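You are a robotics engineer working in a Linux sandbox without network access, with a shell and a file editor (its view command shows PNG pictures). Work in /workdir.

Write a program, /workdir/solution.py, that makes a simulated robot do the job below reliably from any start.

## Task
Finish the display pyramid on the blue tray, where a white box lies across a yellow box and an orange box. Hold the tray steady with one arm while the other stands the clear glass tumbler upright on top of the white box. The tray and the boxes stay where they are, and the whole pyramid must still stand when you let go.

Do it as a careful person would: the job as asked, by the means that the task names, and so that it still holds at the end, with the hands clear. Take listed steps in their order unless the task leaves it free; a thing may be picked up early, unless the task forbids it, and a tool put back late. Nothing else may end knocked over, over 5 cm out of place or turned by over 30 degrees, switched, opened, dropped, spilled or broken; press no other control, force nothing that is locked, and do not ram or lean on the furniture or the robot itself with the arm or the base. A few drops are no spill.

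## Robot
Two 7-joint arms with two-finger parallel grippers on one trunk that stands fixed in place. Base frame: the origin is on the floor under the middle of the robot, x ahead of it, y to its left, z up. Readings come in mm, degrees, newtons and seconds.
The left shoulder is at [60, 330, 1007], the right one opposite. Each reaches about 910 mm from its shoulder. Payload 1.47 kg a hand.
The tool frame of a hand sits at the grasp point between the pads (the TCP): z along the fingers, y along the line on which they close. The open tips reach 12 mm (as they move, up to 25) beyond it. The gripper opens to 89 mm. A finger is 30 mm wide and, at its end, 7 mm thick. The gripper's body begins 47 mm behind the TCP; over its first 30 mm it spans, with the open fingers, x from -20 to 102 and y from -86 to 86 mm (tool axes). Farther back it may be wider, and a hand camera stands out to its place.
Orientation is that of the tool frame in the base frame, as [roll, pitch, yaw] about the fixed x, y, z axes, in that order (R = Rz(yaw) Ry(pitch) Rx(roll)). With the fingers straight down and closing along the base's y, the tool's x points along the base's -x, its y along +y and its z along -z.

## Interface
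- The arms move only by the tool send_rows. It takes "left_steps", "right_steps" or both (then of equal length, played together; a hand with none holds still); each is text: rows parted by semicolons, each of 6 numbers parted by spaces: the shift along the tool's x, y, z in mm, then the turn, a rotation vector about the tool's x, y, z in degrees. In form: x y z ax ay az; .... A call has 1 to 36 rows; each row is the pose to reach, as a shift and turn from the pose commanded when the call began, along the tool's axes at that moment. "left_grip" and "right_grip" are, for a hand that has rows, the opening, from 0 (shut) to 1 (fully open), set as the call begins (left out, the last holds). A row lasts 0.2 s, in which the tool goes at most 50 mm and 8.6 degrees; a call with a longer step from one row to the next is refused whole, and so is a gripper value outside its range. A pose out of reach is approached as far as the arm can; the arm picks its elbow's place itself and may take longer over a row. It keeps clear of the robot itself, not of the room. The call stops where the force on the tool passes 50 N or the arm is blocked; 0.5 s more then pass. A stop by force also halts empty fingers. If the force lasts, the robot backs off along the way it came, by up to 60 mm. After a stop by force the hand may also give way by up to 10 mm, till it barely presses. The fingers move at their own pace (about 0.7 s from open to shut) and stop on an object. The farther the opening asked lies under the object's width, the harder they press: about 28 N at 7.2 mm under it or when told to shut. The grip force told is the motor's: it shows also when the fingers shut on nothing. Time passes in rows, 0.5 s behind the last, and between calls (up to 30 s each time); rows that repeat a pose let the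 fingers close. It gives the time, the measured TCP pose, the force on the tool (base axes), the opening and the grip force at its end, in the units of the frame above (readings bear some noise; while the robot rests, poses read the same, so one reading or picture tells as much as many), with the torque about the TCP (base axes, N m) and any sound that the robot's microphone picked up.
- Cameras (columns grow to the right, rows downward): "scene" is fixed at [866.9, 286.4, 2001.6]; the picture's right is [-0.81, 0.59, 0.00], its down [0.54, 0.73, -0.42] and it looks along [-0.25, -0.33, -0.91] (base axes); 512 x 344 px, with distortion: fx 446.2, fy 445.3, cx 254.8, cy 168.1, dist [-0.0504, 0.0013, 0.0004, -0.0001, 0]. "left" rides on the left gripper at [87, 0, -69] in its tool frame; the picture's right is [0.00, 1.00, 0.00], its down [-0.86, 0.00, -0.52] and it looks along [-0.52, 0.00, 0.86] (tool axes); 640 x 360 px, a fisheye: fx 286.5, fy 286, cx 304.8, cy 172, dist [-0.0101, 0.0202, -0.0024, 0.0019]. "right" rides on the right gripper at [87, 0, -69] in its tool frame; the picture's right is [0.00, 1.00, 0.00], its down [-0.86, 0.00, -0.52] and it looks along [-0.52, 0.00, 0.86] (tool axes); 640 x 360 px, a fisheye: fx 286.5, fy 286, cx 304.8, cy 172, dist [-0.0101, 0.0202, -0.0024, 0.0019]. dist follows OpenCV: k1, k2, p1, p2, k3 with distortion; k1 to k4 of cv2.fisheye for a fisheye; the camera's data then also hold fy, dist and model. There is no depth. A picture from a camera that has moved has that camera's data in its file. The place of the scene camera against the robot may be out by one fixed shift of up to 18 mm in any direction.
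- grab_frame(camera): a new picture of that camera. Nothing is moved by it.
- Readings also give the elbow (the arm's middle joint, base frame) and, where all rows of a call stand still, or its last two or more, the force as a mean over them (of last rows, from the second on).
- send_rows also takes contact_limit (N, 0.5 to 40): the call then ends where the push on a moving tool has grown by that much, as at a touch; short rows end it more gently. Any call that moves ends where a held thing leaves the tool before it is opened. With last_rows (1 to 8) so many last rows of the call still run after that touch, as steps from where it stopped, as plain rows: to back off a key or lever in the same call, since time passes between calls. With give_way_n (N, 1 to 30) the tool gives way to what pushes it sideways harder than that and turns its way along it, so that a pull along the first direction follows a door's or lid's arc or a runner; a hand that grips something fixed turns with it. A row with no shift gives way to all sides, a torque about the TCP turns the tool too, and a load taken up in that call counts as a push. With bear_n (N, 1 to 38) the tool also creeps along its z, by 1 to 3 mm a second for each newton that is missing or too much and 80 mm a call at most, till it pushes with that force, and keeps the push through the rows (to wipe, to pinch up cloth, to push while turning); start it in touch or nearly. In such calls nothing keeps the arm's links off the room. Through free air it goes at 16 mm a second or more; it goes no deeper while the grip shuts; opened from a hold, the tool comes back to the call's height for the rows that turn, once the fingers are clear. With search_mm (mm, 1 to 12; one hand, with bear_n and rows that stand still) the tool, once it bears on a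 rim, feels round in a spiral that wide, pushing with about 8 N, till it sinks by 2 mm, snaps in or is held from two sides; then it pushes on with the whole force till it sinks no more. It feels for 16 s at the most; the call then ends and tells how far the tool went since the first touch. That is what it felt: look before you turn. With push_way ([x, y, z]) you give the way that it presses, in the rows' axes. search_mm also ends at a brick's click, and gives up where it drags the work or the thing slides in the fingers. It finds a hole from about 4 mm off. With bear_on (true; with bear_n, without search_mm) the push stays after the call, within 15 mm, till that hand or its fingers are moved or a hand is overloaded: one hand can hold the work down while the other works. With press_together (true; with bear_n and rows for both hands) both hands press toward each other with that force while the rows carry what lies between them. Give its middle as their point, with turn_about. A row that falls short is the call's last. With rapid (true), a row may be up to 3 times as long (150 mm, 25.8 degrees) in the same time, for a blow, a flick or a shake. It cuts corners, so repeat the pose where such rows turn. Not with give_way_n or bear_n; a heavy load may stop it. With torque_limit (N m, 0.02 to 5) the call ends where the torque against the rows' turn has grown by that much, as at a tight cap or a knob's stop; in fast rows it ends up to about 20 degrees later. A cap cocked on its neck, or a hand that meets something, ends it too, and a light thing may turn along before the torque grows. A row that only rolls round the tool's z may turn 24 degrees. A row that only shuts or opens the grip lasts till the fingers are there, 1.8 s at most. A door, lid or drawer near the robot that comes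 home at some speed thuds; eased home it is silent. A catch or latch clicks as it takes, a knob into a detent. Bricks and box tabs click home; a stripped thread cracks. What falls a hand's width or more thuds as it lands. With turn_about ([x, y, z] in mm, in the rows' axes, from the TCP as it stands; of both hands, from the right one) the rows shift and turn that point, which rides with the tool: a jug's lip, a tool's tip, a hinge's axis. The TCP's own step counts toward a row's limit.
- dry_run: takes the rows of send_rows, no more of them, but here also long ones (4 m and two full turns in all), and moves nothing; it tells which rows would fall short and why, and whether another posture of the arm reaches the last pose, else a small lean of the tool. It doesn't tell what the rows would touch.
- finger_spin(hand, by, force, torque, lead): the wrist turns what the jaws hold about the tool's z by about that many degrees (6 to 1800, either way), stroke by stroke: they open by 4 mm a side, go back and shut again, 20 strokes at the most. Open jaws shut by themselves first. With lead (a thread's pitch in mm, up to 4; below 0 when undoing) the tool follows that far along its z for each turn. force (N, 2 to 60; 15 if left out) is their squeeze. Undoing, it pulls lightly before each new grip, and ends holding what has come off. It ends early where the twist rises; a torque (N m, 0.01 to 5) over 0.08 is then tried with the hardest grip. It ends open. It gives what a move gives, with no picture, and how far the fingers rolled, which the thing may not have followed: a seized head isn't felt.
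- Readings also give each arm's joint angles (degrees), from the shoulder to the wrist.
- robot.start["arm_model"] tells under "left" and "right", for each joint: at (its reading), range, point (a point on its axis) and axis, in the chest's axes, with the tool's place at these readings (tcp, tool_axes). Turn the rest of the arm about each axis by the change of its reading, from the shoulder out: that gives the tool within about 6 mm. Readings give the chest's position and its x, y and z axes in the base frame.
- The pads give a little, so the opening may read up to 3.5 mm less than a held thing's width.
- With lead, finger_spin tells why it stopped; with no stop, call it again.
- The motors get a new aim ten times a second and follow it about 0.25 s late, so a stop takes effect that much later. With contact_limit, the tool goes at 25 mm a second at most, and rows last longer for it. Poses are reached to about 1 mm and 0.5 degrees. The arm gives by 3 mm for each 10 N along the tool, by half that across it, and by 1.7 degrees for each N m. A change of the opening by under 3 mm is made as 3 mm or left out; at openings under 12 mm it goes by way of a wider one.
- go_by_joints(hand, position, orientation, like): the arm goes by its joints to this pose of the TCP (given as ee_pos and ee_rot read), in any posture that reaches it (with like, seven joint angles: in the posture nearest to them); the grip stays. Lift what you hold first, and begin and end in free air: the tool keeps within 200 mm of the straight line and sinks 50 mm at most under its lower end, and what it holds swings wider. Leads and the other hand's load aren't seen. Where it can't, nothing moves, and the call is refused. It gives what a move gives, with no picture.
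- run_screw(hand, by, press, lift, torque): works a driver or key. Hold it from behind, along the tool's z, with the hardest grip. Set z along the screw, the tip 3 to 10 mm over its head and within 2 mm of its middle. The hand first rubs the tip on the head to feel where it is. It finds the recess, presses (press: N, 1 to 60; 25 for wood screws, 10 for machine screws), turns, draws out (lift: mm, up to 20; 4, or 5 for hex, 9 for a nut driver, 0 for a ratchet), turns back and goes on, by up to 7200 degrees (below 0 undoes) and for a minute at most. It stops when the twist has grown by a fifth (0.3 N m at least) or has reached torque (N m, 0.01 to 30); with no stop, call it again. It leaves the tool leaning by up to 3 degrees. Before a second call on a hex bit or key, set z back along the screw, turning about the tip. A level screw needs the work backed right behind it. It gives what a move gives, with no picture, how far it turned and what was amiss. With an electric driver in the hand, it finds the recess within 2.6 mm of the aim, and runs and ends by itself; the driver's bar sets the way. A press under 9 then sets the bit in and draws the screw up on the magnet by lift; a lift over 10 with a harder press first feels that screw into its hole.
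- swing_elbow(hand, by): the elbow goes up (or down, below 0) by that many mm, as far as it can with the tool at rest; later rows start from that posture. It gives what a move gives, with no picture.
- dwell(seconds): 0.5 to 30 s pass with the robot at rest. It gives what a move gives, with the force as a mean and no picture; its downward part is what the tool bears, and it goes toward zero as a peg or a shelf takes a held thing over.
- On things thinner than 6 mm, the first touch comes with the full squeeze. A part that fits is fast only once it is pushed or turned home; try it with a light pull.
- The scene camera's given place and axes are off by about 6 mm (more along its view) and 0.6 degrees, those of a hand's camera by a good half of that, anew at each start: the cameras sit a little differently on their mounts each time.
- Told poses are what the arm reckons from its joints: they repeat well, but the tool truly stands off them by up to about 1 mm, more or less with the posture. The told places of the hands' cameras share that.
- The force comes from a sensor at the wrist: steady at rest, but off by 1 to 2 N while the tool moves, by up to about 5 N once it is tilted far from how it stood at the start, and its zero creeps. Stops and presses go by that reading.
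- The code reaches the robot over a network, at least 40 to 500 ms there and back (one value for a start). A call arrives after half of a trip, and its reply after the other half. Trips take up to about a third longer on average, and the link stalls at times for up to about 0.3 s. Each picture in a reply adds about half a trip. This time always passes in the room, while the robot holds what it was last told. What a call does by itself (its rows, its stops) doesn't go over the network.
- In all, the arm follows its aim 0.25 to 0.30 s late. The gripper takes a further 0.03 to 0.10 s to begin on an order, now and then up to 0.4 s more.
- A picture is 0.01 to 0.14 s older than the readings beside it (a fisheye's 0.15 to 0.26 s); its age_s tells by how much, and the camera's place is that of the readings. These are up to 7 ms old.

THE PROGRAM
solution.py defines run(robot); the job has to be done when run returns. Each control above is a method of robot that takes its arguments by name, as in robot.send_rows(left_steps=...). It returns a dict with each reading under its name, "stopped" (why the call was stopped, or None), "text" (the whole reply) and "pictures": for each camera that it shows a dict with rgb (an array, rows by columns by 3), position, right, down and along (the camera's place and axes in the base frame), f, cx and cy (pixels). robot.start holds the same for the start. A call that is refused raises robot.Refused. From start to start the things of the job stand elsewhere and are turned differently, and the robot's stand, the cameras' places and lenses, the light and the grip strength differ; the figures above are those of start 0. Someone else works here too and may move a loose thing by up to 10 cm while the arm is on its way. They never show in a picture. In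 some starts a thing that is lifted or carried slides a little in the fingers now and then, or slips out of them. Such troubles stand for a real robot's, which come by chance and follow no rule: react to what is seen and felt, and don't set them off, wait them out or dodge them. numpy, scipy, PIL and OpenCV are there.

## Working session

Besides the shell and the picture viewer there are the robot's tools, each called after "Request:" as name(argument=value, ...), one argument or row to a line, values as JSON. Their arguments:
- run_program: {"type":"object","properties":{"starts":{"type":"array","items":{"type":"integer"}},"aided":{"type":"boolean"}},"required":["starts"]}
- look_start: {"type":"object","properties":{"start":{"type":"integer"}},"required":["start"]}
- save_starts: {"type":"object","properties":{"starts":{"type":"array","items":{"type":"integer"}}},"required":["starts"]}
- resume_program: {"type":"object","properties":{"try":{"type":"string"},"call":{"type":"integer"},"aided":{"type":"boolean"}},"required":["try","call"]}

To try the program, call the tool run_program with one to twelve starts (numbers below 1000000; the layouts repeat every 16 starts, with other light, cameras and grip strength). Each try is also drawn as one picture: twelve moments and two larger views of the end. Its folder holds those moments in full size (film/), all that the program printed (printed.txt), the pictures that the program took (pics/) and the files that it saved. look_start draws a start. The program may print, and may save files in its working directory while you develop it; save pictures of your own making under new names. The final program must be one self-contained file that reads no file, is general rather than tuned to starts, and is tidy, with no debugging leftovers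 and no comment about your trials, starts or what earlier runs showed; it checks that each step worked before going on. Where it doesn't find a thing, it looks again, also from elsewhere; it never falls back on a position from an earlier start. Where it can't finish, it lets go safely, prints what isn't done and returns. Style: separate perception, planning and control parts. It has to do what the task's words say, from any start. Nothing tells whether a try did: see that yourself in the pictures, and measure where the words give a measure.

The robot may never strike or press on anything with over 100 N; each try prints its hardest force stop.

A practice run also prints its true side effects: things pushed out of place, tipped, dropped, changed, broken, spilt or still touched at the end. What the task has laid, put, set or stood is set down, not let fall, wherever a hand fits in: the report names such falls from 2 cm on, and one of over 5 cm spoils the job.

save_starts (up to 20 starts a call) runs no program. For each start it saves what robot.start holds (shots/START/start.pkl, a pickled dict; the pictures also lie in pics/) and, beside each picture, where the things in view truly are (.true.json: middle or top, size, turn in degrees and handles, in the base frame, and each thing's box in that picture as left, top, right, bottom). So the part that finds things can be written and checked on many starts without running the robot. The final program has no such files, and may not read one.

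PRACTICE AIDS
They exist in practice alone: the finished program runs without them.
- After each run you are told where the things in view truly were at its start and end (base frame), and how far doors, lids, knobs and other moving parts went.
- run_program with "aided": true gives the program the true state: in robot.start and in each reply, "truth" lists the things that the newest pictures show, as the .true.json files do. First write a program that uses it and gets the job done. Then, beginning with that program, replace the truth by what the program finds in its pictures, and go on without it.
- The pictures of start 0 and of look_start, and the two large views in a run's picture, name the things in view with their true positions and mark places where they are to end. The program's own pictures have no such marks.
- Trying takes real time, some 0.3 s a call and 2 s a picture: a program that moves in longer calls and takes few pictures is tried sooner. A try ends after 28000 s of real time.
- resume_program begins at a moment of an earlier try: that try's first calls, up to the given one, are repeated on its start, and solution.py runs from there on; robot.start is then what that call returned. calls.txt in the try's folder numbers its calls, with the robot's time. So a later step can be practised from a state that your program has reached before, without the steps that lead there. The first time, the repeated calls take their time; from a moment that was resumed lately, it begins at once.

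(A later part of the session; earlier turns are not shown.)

View /workdir/runs/021_start52011/film.png

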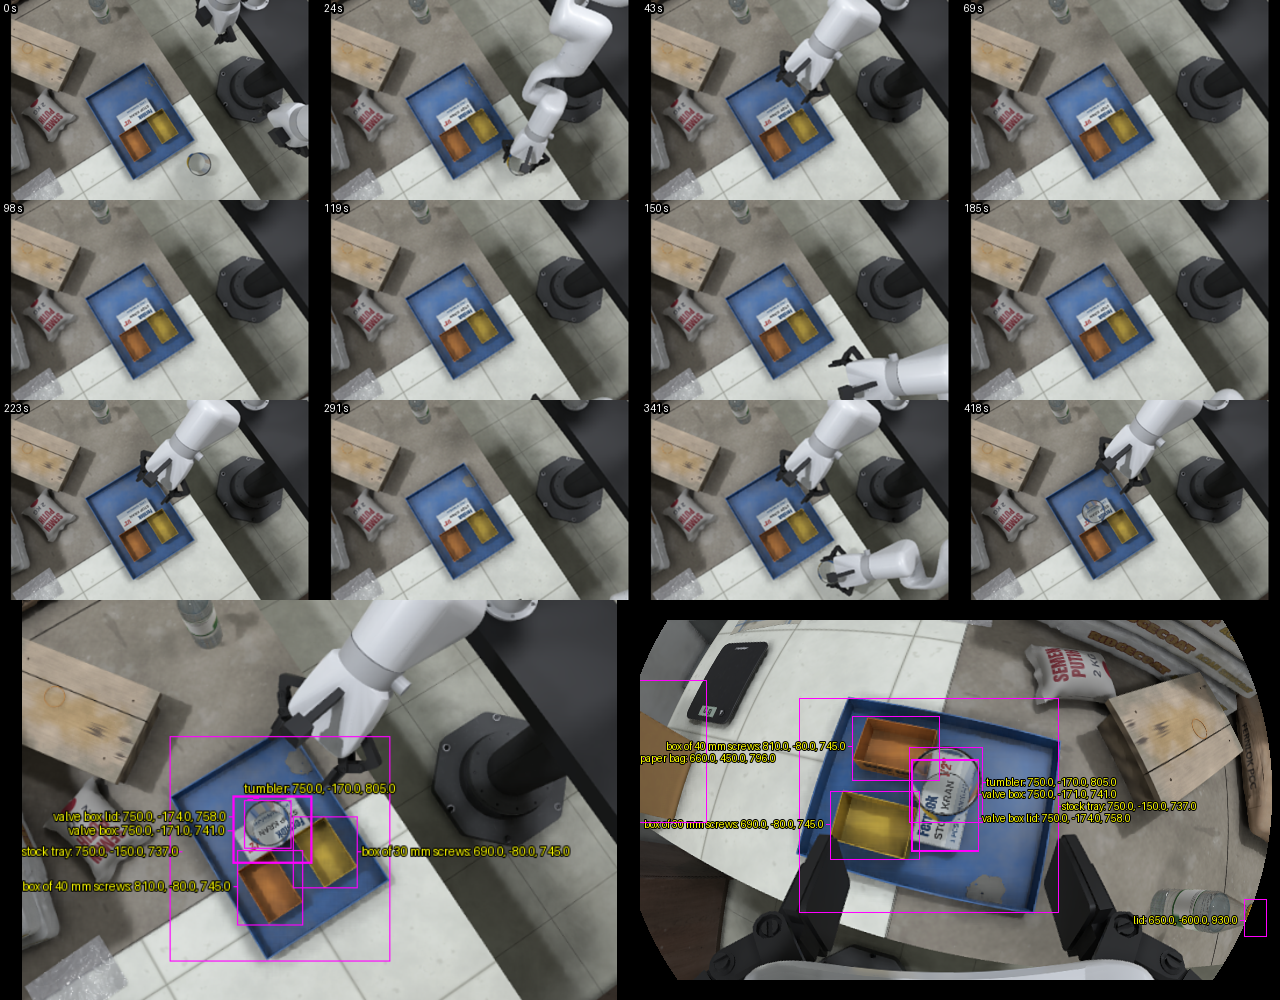

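```bash
cd /workdir && cat runs/021_start52011/calls.txt | grep -v grab_frame | head -150; ls runs/021_start52011/pics | head -100
```

```text
1 1.5 s send_rows
2 5.5 s go_by_joints
3 7.0 s send_rows
4 10.7 s go_by_joints
5 12.3 s send_rows
8 16.9 s send_rows
10 19.6 s send_rows
12 24.3 s send_rows
14 26.8 s send_rows
16 29.5 s send_rows
19 32.6 s send_rows
20 34.4 s send_rows
21 36.9 s send_rows
22 38.9 s send_rows
23 39.9 s go_by_joints
24 41.4 s go_by_joints
25 42.5 s go_by_joints
26 44.1 s send_rows
27 45.4 s go_by_joints
28 47.0 s send_rows
33 52.6 s go_by_joints
34 56.2 s send_rows
36 59.2 s send_rows
38 63.7 s send_rows
40 69.4 s send_rows
42 76.3 s send_rows
44 81.5 s send_rows
46 85.8 s send_rows
48 89.1 s send_rows
50 98.3 s send_rows
51 101.5 s send_rows
52 103.7 s send_rows
53 105.5 s send_rows
55 107.7 s send_rows
56 112.5 s send_rows
57 114.8 s send_rows
58 116.4 s send_rows
59 119.0 s send_rows
60 120.8 s send_rows
61 123.2 s send_rows
62 125.8 s send_rows
63 128.3 s go_by_joints
64 130.3 s go_by_joints
65 131.9 s send_rows
70 136.6 s send_rows
71 138.8 s go_by_joints
72 142.6 s send_rows
74 145.8 s send_rows
76 150.2 s send_rows
78 155.9 s send_rows
80 163.0 s send_rows
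82 167.8 s send_rows
84 172.1 s send_rows
86 175.4 s send_rows
88 184.6 s send_rows
89 187.4 s go_by_joints
90 192.6 s send_rows
92 195.8 s send_rows
94 200.6 s send_rows
96 211.5 s send_rows
97 214.3 s send_rows
98 215.4 s go_by_joints
99 217.2 s send_rows
100 220.9 s go_by_joints
101 222.5 s send_rows
106 227.2 s send_rows
107 229.2 s go_by_joints
108 232.4 s send_rows
110 235.5 s send_rows
112 239.9 s send_rows
114 245.6 s send_rows
116 252.4 s send_rows
118 257.4 s send_rows
120 261.7 s send_rows
122 264.9 s send_rows
124 274.8 s send_rows
125 278.0 s send_rows
126 280.0 s send_rows
127 281.8 s send_rows
129 284.1 s send_rows
130 288.9 s send_rows
131 290.7 s send_rows
132 292.3 s send_rows
133 294.1 s send_rows
134 295.9 s send_rows
135 297.7 s send_rows
136 299.5 s send_rows
137 301.3 s send_rows
138 303.1 s send_rows
139 306.3 s send_rows
140 308.1 s send_rows
141 310.7 s send_rows
143 313.8 s send_rows
144 316.5 s go_by_joints
145 317.5 s go_by_joints
146 320.4 s go_by_joints
147 323.8 s send_rows
149 326.4 s send_rows
151 331.1 s send_rows
153 333.6 s send_rows
155 336.3 s send_rows
158 340.6 s send_rows
161 343.8 s send_rows
162 346.4 s send_rows
163 348.8 s send_rows
164 351.0 s go_by_joints
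165 354.8 s send_rows
167 357.4 s send_rows
169 362.1 s send_rows
171 364.8 s send_rows
173 367.5 s send_rows
176 370.9 s send_rows
179 376.2 s send_rows
182 379.2 s send_rows
183 384.0 s send_rows
185 386.4 s send_rows
187 389.4 s send_rows
188 391.4 s send_rows
191 394.3 s send_rows
193 397.8 s send_rows
194 399.2 s send_rows
196 401.7 s send_rows
197 404.3 s send_rows
198 406.1 s send_rows
199 407.9 s send_rows
200 409.9 s send_rows
201 412.7 s send_rows
202 415.2 s go_by_joints
204 417.6 s send_rows
037_right.json
037_right.png
038_scene.json
038_scene.png
039_right.json
039_right.png
040_left.json
040_left.png
044_left.json
044_left.png
046_left.json
046_left.png
049_left.json
049_left.png
052_left.json
052_left.png
055_left.json
055_left.png
058_left.json
058_left.png
060_left.json
060_left.png
063_left.json
063_left.png
070_left.json
070_left.png
085_right.json
085_right.png
086_scene.json
086_scene.png
087_right.json
087_right.png
088_left.json
088_left.png
093_left.json
093_left.png
095_left.json
095_left.png
098_left.json
098_left.png
100_left.json
100_left.png
103_left.json
103_left.png
105_left.json
105_left.png
108_left.json
108_left.png
110_left.json
110_left.png
115_right.json
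115_right.png
118_right.json
118_right.png
120_right.json
120_right.png
128_right.json
128_right.png
130_scene.json
130_scene.png
131_right.json
131_right.png
132_left.json
132_left.png
136_left.json
136_left.png
139_left.json
139_left.png
141_left.json
141_left.png
143_left.json
143_left.png
146_left.json
146_left.png
148_left.json
148_left.png
150_left.json
150_left.png
152_left.json
152_left.png
158_left.json
158_left.png
174_left.json
174_left.png
181_left.json
181_left.png
183_left.json
183_left.png
185_left.json
185_left.png
187_left.json
187_left.png
189_left.json
189_left.png
190_left.json
190_left.png
192_left.json
192_left.png
194_left.json
194_left.png
```

```bash
cd /workdir && python3 -c "
from PIL import Image, ImageDraw
names=['044_left','063_left','070_left','088_left','093_left','110_left','152_left','158_left','174_left']
W=Image.new('RGB',(1920,1080))
for i,n in enumerate(names):
    im=Image.open(f'runs/021_start52011/pics/{n}.png').convert('RGB'); ImageDraw.Draw(im).text((5,5),n,fill=(255,255,0)); W.paste(im,((i%3)*640,(i//3)*360))
W.save('dev/m_021.png')
"
```

```text
(no output)
```

View /workdir/dev/m_021.png

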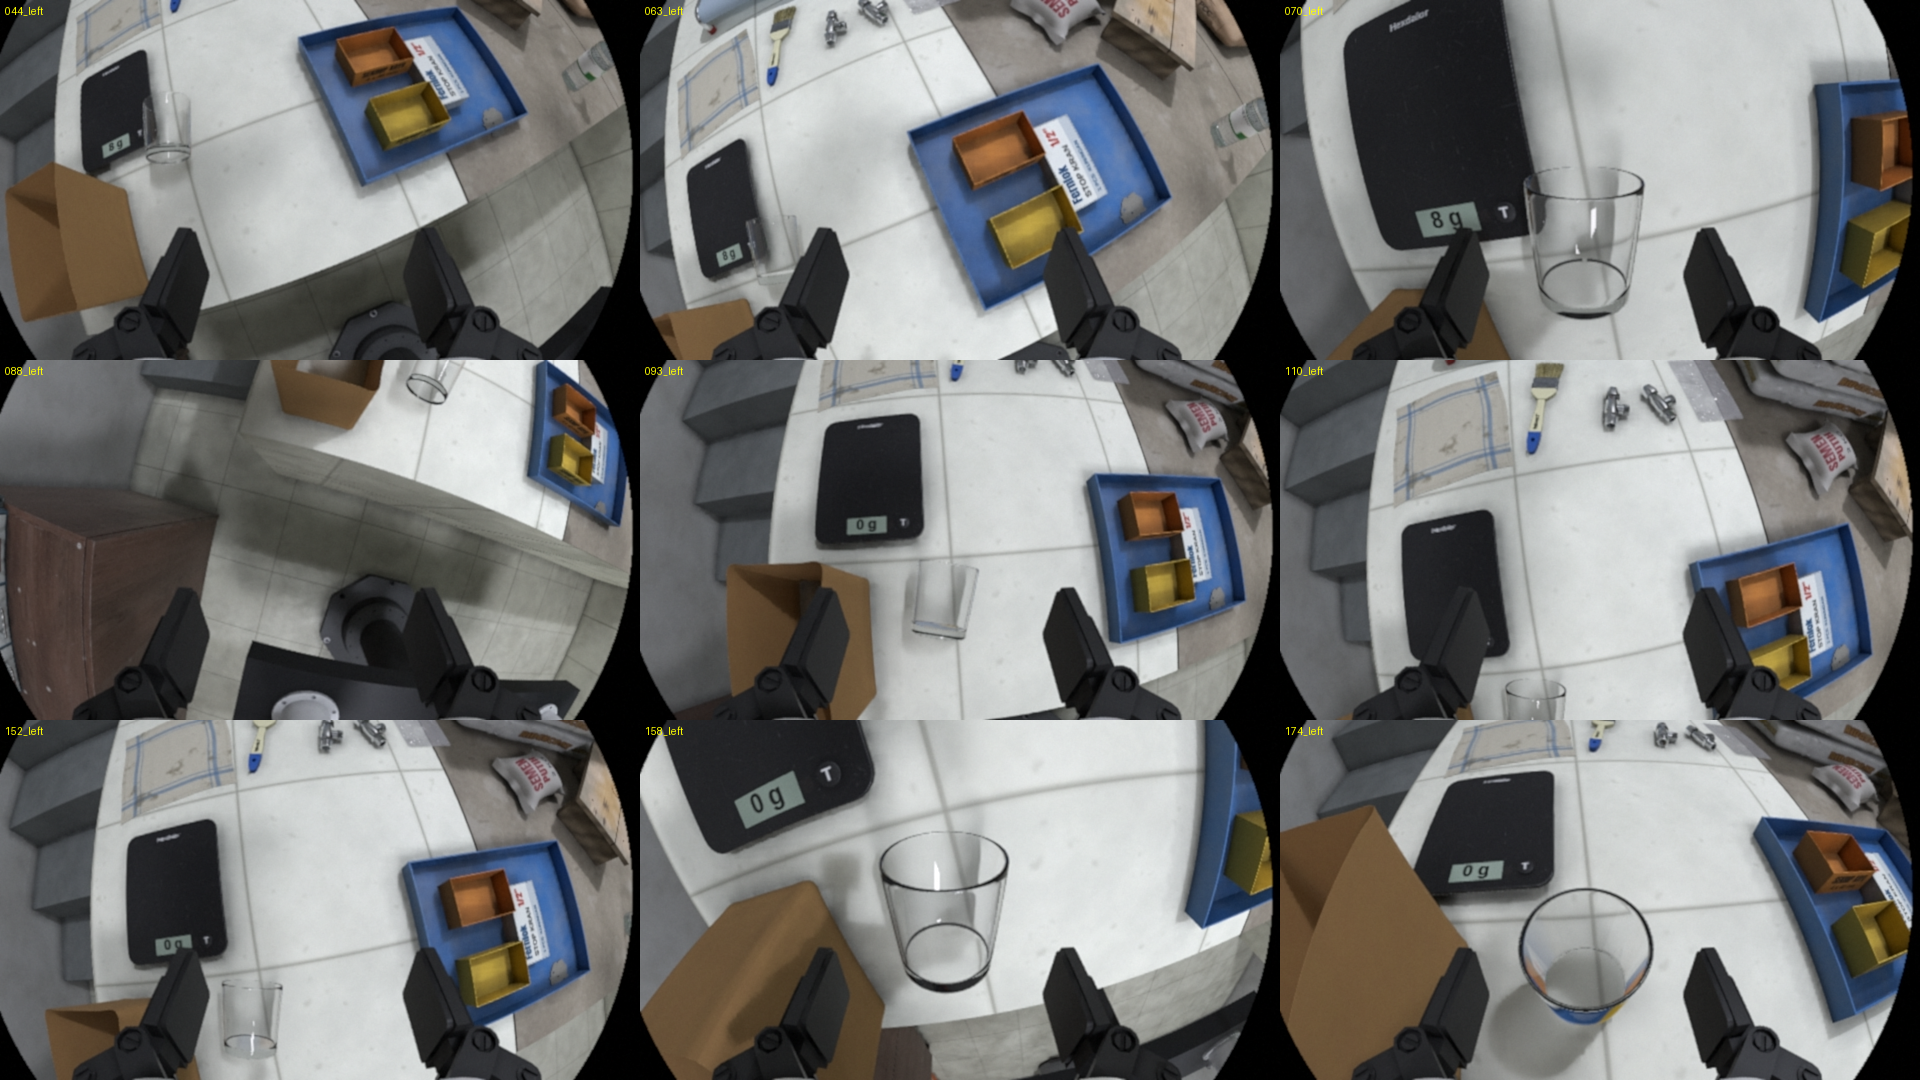

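```bash
cd /workdir && cp dev/main.py dev/main_v7.py && cp dev/main.py solution.py && python3 -m py_compile solution.py && awk 'length>120{print FILENAME": "FNR}' solution.py; grep -n -i -E "truth|pickle|open\(|imwrite|\.save|debug|start ?[0-9]|trial run|earlier run|sleep" solution.py; python3 - <<'E'
import ast,re
src=open('/workdir/solution.py').read()
t=ast.parse(src)
names=set()
for n in ast.walk(t):
    if isinstance(n,(ast.FunctionDef,ast.ClassDef)): names.add(n.name)
for n in t.body:
    if isinstance(n,ast.Assign):
        for x in n.targets:
            if isinstance(x,ast.Name): names.add(x.id)
    if isinstance(n,(ast.Import,ast.ImportFrom)):
        for a in n.names: names.add((a.asname or a.name))
print([n for n in names if len(re.findall(r'\b'+re.escape(n)+r'\b',src))<2])
E
```

```text
[]
```

Request:
run_program(
  starts=[640000,640001,640002,640003,640004,640005,640006,640007,640008,640009,640010,640011],
)

```text
start 640000: the program ran to its end; ended at 90 s after 50 calls; force stops 0; side effects: none; picture: runs/022_start640000/film.png
truly, at the start (base frame, mm): stock tray middle [750.0, -200.0, 737.0], turned -90.0 degrees; tumbler middle [614.0, 130.0, 766.0], turned 81.0 degrees; valve box middle [750.0, -220.0, 741.0], turned 0.0 degrees; paper bag middle [660.0, 400.0, 796.0]; box of 30 mm screws middle [690.0, -130.0, 745.0], turned -90.0 degrees; valve box lid middle [750.0, -223.0, 758.0], turned to -0.0 degrees (shut 0.0, open 170.0)
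truly, at the end (base frame, mm): stock tray middle [750.0, -201.0, 737.0], turned -90.0 degrees; tumbler middle [751.0, -220.0, 805.0], turned 50.0 degrees; valve box middle [750.0, -221.0, 741.0], turned 0.0 degrees; valve box lid middle [750.0, -224.0, 758.0], turned to -0.0 degrees (shut 0.0, open 170.0); box of 30 mm screws middle [690.0, -131.0, 745.0], turned -90.0 degrees; box of 40 mm screws middle [810.0, -131.0, 745.0], turned -90.0 degrees; paper bag middle [660.0, 400.0, 796.0]; lid middle [650.0, -650.0, 930.0], turned -90.0 degrees
truly, parts that move: valve box lid turns from 0 (shut) to 170 (open) degrees: -0 at the start, -0 to -0 on the way, -0 at the end; kitchen scale tare button slides from 0 (shut) to 2 (open) mm: -0 at the start, -0 to -0 on the way, -0 at the end
Done: the glass stands upright on the white box, and both hands are clear.

start 640001: the program ran to its end; ended at 79 s after 49 calls; force stops 0; side effects: none; picture: runs/022_start640001/film.png
truly, at the start (base frame, mm): stock tray middle [750.0, -150.0, 737.0], turned -90.0 degrees; tumbler middle [612.0, 134.0, 766.0], turned 129.0 degrees; valve box middle [750.0, -170.0, 741.0], turned 0.0 degrees; box of 30 mm screws middle [690.0, -80.0, 745.0], turned -90.0 degrees; valve box lid middle [750.0, -173.0, 758.0], turned to -0.0 degrees (shut 0.0, open 170.0); paper bag middle [660.0, 450.0, 796.0]
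truly, at the end (base frame, mm): stock tray middle [750.0, -150.0, 737.0], turned -90.0 degrees; tumbler middle [750.0, -169.0, 805.0], turned 102.0 degrees; valve box middle [750.0, -170.0, 741.0], turned 0.0 degrees; valve box lid middle [750.0, -173.0, 758.0], turned to -0.0 degrees (shut 0.0, open 170.0); box of 30 mm screws middle [690.0, -80.0, 745.0], turned -90.0 degrees; box of 40 mm screws middle [810.0, -80.0, 745.0], turned -90.0 degrees; paper bag middle [660.0, 450.0, 796.0]; lid middle [650.0, -600.0, 930.0], turned -90.0 degrees
truly, parts that move: valve box lid turns from 0 (shut) to 170 (open) degrees: -0 at the start, -0 to -0 on the way, -0 at the end; kitchen scale tare button slides from 0 (shut) to 2 (open) mm: -0 at the start, -0 to -0 on the way, -0 at the end
Done: the glass stands upright on the white box, and both hands are clear.

start 640002: the program ran to its end; ended at 110 s after 75 calls; force stops 0; side effects: none; picture: runs/022_start640002/film.png
truly, at the start (base frame, mm): stock tray middle [750.0, -150.0, 737.0], turned -90.0 degrees; tumbler middle [696.0, 193.0, 766.0], turned -64.0 degrees; valve box middle [750.0, -170.0, 741.0], turned 0.0 degrees; lid middle [650.0, -600.0, 930.0], turned -90.0 degrees; valve box lid middle [750.0, -173.0, 758.0], turned to -0.0 degrees (shut 0.0, open 170.0); paper bag middle [660.0, 450.0, 796.0]; water bottle middle [650.0, -600.0, 826.0], turned -90.0 degrees; box of 30 mm screws middle [690.0, -80.0, 745.0], turned -90.0 degrees; kitchen scale tare button middle [824.0, 335.0, 739.0], slid to -0.0 (shut 0.0, open 2.0); box of 40 mm screws middle [810.0, -80.0, 745.0], turned -90.0 degrees
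truly, at the end (base frame, mm): stock tray middle [750.0, -150.0, 737.0], turned -90.0 degrees; tumbler middle [749.0, -170.0, 805.0], turned -85.0 degrees; valve box middle [750.0, -170.0, 741.0], turned 0.0 degrees; valve box lid middle [750.0, -173.0, 758.0], turned to -0.0 degrees (shut 0.0, open 170.0); box of 30 mm screws middle [690.0, -80.0, 745.0], turned -90.0 degrees; box of 40 mm screws middle [810.0, -80.0, 745.0], turned -90.0 degrees; paper bag middle [660.0, 450.0, 796.0]; lid middle [650.0, -600.0, 930.0], turned -90.0 degrees
truly, parts that move: valve box lid turns from 0 (shut) to 170 (open) degrees: -0 at the start, -0 to -0 on the way, -0 at the end; kitchen scale tare button slides from 0 (shut) to 2 (open) mm: -0 at the start, -0 to -0 on the way, -0 at the end
Starting over: the glass has slid 25 mm down in the fingers
Done: the glass stands upright on the white box, and both hands are clear.

start 640003: the program ran to its end; ended at 79 s after 49 calls; force stops 0; side effects: none; picture: runs/022_start640003/film.png
truly, at the start (base frame, mm): stock tray middle [750.0, -150.0, 737.0], turned -90.0 degrees; tumbler middle [624.0, 133.0, 766.0], turned 157.0 degrees; valve box middle [750.0, -170.0, 741.0], turned 0.0 degrees
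truly, at the end (base frame, mm): stock tray middle [750.0, -150.0, 737.0], turned -90.0 degrees; tumbler middle [749.0, -169.0, 805.0], turned 131.0 degrees; valve box middle [750.0, -170.0, 741.0], turned 0.0 degrees; valve box lid middle [750.0, -173.0, 758.0], turned to -0.0 degrees (shut 0.0, open 170.0); box of 30 mm screws middle [690.0, -80.0, 745.0], turned -90.0 degrees; box of 40 mm screws middle [810.0, -80.0, 745.0], turned -90.0 degrees; paper bag middle [660.0, 450.0, 796.0]; lid middle [650.0, -600.0, 930.0], turned -90.0 degrees
truly, parts that move: valve box lid turns from 0 (shut) to 170 (open) degrees: -0 at the start, -0 to -0 on the way, -0 at the end; kitchen scale tare button slides from 0 (shut) to 2 (open) mm: -0 at the start, -0 to -0 on the way, -0 at the end
Done: the glass stands upright on the white box, and both hands are clear.

start 640004: the program ran to its end; ended at 70 s after 46 calls; force stops 0; side effects: none; picture: runs/022_start640004/film.png
truly, at the start (base frame, mm): stock tray middle [750.0, -150.0, 737.0], turned -90.0 degrees; tumbler middle [641.0, 100.0, 766.0], turned 102.0 degrees; valve box middle [750.0, -170.0, 741.0], turned 0.0 degrees
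truly, at the end (base frame, mm): stock tray middle [750.0, -150.0, 737.0], turned -90.0 degrees; tumbler middle [750.0, -169.0, 805.0], turned 78.0 degrees; valve box middle [750.0, -170.0, 741.0], turned 0.0 degrees; valve box lid middle [750.0, -173.0, 758.0], turned to -0.0 degrees (shut 0.0, open 170.0); box of 30 mm screws middle [690.0, -80.0, 745.0], turned -90.0 degrees; box of 40 mm screws middle [810.0, -80.0, 745.0], turned -90.0 degrees; paper bag middle [660.0, 450.0, 796.0]; lid middle [650.0, -600.0, 930.0], turned -90.0 degrees
truly, parts that move: valve box lid turns from 0 (shut) to 170 (open) degrees: -0 at the start, -0 to -0 on the way, -0 at the end; kitchen scale tare button slides from 0 (shut) to 2 (open) mm: -0 at the start, -0 to -0 on the way, -0 at the end
Done: the glass stands upright on the white box, and both hands are clear.

start 640005: the program ran to its end; ended at 77 s after 50 calls; force stops 0; side effects: none; picture: runs/022_start640005/film.png
truly, at the start (base frame, mm): stock tray middle [750.0, -200.0, 737.0], turned -90.0 degrees; tumbler middle [589.0, 159.0, 766.0], turned -28.0 degrees; valve box middle [750.0, -220.0, 741.0], turned 0.0 degrees; box of 30 mm screws middle [690.0, -130.0, 745.0], turned -90.0 degrees; paper bag middle [660.0, 400.0, 796.0]; lid middle [650.0, -650.0, 930.0], turned -90.0 degrees; valve box lid middle [750.0, -223.0, 758.0], turned to -0.0 degrees (shut 0.0, open 170.0)
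truly, at the end (base frame, mm): stock tray middle [750.0, -200.0, 737.0], turned -90.0 degrees; tumbler middle [749.0, -219.0, 805.0], turned -61.0 degrees; valve box middle [750.0, -221.0, 741.0], turned 0.0 degrees; valve box lid middle [750.0, -224.0, 758.0], turned to -0.0 degrees (shut 0.0, open 170.0); box of 30 mm screws middle [690.0, -130.0, 745.0], turned -90.0 degrees; box of 40 mm screws middle [810.0, -130.0, 745.0], turned -90.0 degrees; paper bag middle [660.0, 400.0, 796.0]; lid middle [650.0, -650.0, 930.0], turned -90.0 degrees
truly, parts that move: valve box lid turns from 0 (shut) to 170 (open) degrees: -0 at the start, -0 to -0 on the way, -0 at the end; kitchen scale tare button slides from 0 (shut) to 2 (open) mm: -0 at the start, -0 to -0 on the way, -0 at the end
Done: the glass stands upright on the white box, and both hands are clear.

start 640006: the program ran to its end; ended at 72 s after 51 calls; force stops 0; side effects: none; picture: runs/022_start640006/film.png
truly, at the start (base frame, mm): stock tray middle [700.0, -150.0, 737.0], turned -90.0 degrees; tumbler middle [616.0, 142.0, 766.0], turned 47.0 degrees; valve box middle [700.0, -170.0, 741.0], turned 0.0 degrees; lid middle [600.0, -600.0, 930.0], turned -90.0 degrees; valve box lid middle [700.0, -173.0, 758.0], turned to -0.0 degrees (shut 0.0, open 170.0); water bottle middle [600.0, -600.0, 826.0], turned -90.0 degrees; box of 30 mm screws middle [640.0, -80.0, 745.0], turned -90.0 degrees; paper bag middle [610.0, 450.0, 796.0]; box of 40 mm screws middle [760.0, -80.0, 745.0], turned -90.0 degrees
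truly, at the end (base frame, mm): stock tray middle [700.0, -150.0, 737.0], turned -90.0 degrees; tumbler middle [697.0, -167.0, 805.0], turned 21.0 degrees; valve box middle [700.0, -170.0, 741.0], turned 0.0 degrees; valve box lid middle [700.0, -173.0, 758.0], turned to -0.0 degrees (shut 0.0, open 170.0); box of 30 mm screws middle [640.0, -80.0, 745.0], turned -90.0 degrees; paper bag middle [610.0, 450.0, 796.0]; box of 40 mm screws middle [760.0, -80.0, 745.0], turned -90.0 degrees; lid middle [600.0, -600.0, 930.0], turned -90.0 degrees
truly, parts that move: valve box lid turns from 0 (shut) to 170 (open) degrees: -0 at the start, -0 to -0 on the way, -0 at the end; kitchen scale tare button slides from 0 (shut) to 2 (open) mm: -0 at the start, -0 to -0 on the way, -0 at the end; angle valve handle turns from 0 (shut) to 90 (open) degrees: 0 at the start, 0 to 0 on the way, 0 at the end; angle valve handle turns from 0 (shut) to 90 (open) degrees: 0 at the start, 0 to 0 on the way, 0 at the end
Done: the glass stands upright on the white box, and both hands are clear.

start 640007: the program ran to its end; ended at 77 s after 50 calls; force stops 0; side effects: none; picture: runs/022_start640007/film.png
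truly, at the start (base frame, mm): stock tray middle [700.0, -150.0, 737.0], turned -90.0 degrees; tumbler middle [579.0, 156.0, 766.0], turned 175.0 degrees; valve box middle [700.0, -170.0, 741.0], turned 0.0 degrees; paper bag middle [610.0, 450.0, 796.0]; box of 30 mm screws middle [640.0, -80.0, 745.0], turned -90.0 degrees; valve box lid middle [700.0, -173.0, 758.0], turned to -0.0 degrees (shut 0.0, open 170.0)
truly, at the end (base frame, mm): stock tray middle [700.0, -150.0, 737.0], turned -90.0 degrees; tumbler middle [700.0, -168.0, 805.0], turned 146.0 degrees; valve box middle [700.0, -171.0, 741.0], turned 0.0 degrees; valve box lid middle [700.0, -174.0, 758.0], turned to -0.0 degrees (shut 0.0, open 170.0); box of 30 mm screws middle [640.0, -81.0, 745.0], turned -90.0 degrees; paper bag middle [610.0, 450.0, 796.0]; box of 40 mm screws middle [760.0, -81.0, 745.0], turned -90.0 degrees; lid middle [600.0, -600.0, 930.0], turned -90.0 degrees
truly, parts that move: valve box lid turns from 0 (shut) to 170 (open) degrees: -0 at the start, -0 to -0 on the way, -0 at the end; kitchen scale tare button slides from 0 (shut) to 2 (open) mm: -0 at the start, -0 to -0 on the way, -0 at the end; angle valve handle turns from 0 (shut) to 90 (open) degrees: 0 at the start, 0 to 0 on the way, 0 at the end; angle valve handle turns from 0 (shut) to 90 (open) degrees: 0 at the start, 0 to 0 on the way, 0 at the end
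Done: the glass stands upright on the white box, and both hands are clear.

start 640008: the program ran to its end; ended at 78 s after 48 calls; force stops 0; side effects: none; picture: runs/022_start640008/film.png
truly, at the start (base frame, mm): stock tray middle [800.0, -150.0, 737.0], turned -90.0 degrees; tumbler middle [657.0, 164.0, 766.0], turned -92.0 degrees; valve box middle [800.0, -170.0, 741.0], turned 0.0 degrees
truly, at the end (base frame, mm): stock tray middle [800.0, -150.0, 737.0], turned -90.0 degrees; tumbler middle [800.0, -170.0, 805.0], turned -119.0 degrees; valve box middle [800.0, -170.0, 741.0], turned 0.0 degrees; valve box lid middle [800.0, -173.0, 758.0], turned to -0.0 degrees (shut 0.0, open 170.0); box of 30 mm screws middle [740.0, -80.0, 745.0], turned -90.0 degrees; box of 40 mm screws middle [860.0, -80.0, 745.0], turned -90.0 degrees; lid middle [700.0, -600.0, 930.0], turned -90.0 degrees; paper bag middle [710.0, 450.0, 796.0]
truly, parts that move: valve box lid turns from 0 (shut) to 170 (open) degrees: -0 at the start, -0 to -0 on the way, -0 at the end; kitchen scale tare button slides from 0 (shut) to 2 (open) mm: -0 at the start, -0 to -0 on the way, -0 at the end
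Done: the glass stands upright on the white box, and both hands are clear.

start 640009: the program ran to its end; ended at 70 s after 48 calls; force stops 0; side effects: none; picture: runs/022_start640009/film.png
truly, at the start (base frame, mm): stock tray middle [750.0, -150.0, 737.0], turned -90.0 degrees; tumbler middle [676.0, 198.0, 766.0], turned -145.0 degrees; valve box middle [750.0, -170.0, 741.0], turned 0.0 degrees; box of 30 mm screws middle [690.0, -80.0, 745.0], turned -90.0 degrees; valve box lid middle [750.0, -173.0, 758.0], turned to -0.0 degrees (shut 0.0, open 170.0)
truly, at the end (base frame, mm): stock tray middle [750.0, -150.0, 737.0], turned -90.0 degrees; tumbler middle [751.0, -170.0, 805.0], turned -172.0 degrees; valve box middle [750.0, -170.0, 741.0], turned 0.0 degrees; valve box lid middle [750.0, -173.0, 758.0], turned to -0.0 degrees (shut 0.0, open 170.0); box of 30 mm screws middle [690.0, -80.0, 745.0], turned -90.0 degrees; box of 40 mm screws middle [810.0, -80.0, 745.0], turned -90.0 degrees; paper bag middle [660.0, 450.0, 796.0]; lid middle [650.0, -600.0, 930.0], turned -90.0 degrees
truly, parts that move: valve box lid turns from 0 (shut) to 170 (open) degrees: -0 at the start, -0 to -0 on the way, -0 at the end; kitchen scale tare button slides from 0 (shut) to 2 (open) mm: -0 at the start, -0 to -0 on the way, -0 at the end
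Done: the glass stands upright on the white box, and both hands are clear.

start 640010: the program ran to its end; ended at 79 s after 49 calls; force stops 0; side effects: none; picture: runs/022_start640010/film.png
truly, at the start (base frame, mm): stock tray middle [700.0, -150.0, 737.0], turned -90.0 degrees; tumbler middle [563.0, 297.0, 766.0], turned 81.0 degrees; valve box middle [700.0, -170.0, 741.0], turned 0.0 degrees; paper bag middle [610.0, 450.0, 796.0]; box of 30 mm screws middle [640.0, -80.0, 745.0], turned -90.0 degrees; valve box lid middle [700.0, -173.0, 758.0], turned to -0.0 degrees (shut 0.0, open 170.0)
truly, at the end (base frame, mm): stock tray middle [700.0, -150.0, 737.0], turned -90.0 degrees; tumbler middle [698.0, -171.0, 805.0], turned 43.0 degrees; valve box middle [700.0, -170.0, 741.0], turned 0.0 degrees; valve box lid middle [700.0, -173.0, 758.0], turned to -0.0 degrees (shut 0.0, open 170.0); box of 30 mm screws middle [640.0, -80.0, 745.0], turned -90.0 degrees; paper bag middle [610.0, 450.0, 796.0]; box of 40 mm screws middle [760.0, -80.0, 745.0], turned -90.0 degrees; lid middle [600.0, -600.0, 930.0], turned -90.0 degrees
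truly, parts that move: valve box lid turns from 0 (shut) to 170 (open) degrees: -0 at the start, -0 to -0 on the way, -0 at the end; kitchen scale tare button slides from 0 (shut) to 2 (open) mm: -0 at the start, -0 to -0 on the way, -0 at the end; angle valve handle turns from 0 (shut) to 90 (open) degrees: 0 at the start, 0 to 0 on the way, 0 at the end; angle valve handle turns from 0 (shut) to 90 (open) degrees: 0 at the start, 0 to 0 on the way, 0 at the end
Done: the glass stands upright on the white box, and both hands are clear.

start 640011: the program ran to its end; ended at 72 s after 47 calls; force stops 0; side effects: none; picture: runs/022_start640011/film.png
truly, at the start (base frame, mm): stock tray middle [750.0, -150.0, 737.0], turned -90.0 degrees; tumbler middle [654.0, 103.0, 766.0], turned 142.0 degrees; valve box middle [750.0, -170.0, 741.0], turned 0.0 degrees; box of 30 mm screws middle [690.0, -80.0, 745.0], turned -90.0 degrees; paper bag middle [660.0, 450.0, 796.0]
truly, at the end (base frame, mm): stock tray middle [750.0, -150.0, 737.0], turned -90.0 degrees; tumbler middle [752.0, -170.0, 805.0], turned 120.0 degrees; valve box middle [750.0, -170.0, 741.0], turned 0.0 degrees; valve box lid middle [750.0, -173.0, 758.0], turned to -0.0 degrees (shut 0.0, open 170.0); box of 30 mm screws middle [690.0, -80.0, 745.0], turned -90.0 degrees; box of 40 mm screws middle [810.0, -80.0, 745.0], turned -90.0 degrees; paper bag middle [660.0, 450.0, 796.0]; lid middle [650.0, -600.0, 930.0], turned -90.0 degrees
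truly, parts that move: valve box lid turns from 0 (shut) to 170 (open) degrees: -0 at the start, -0 to -0 on the way, -0 at the end; kitchen scale tare button slides from 0 (shut) to 2 (open) mm: -0 at the start, -0 to -0 on the way, -0 at the end
Done: the glass stands upright on the white box, and both hands are clear.
```

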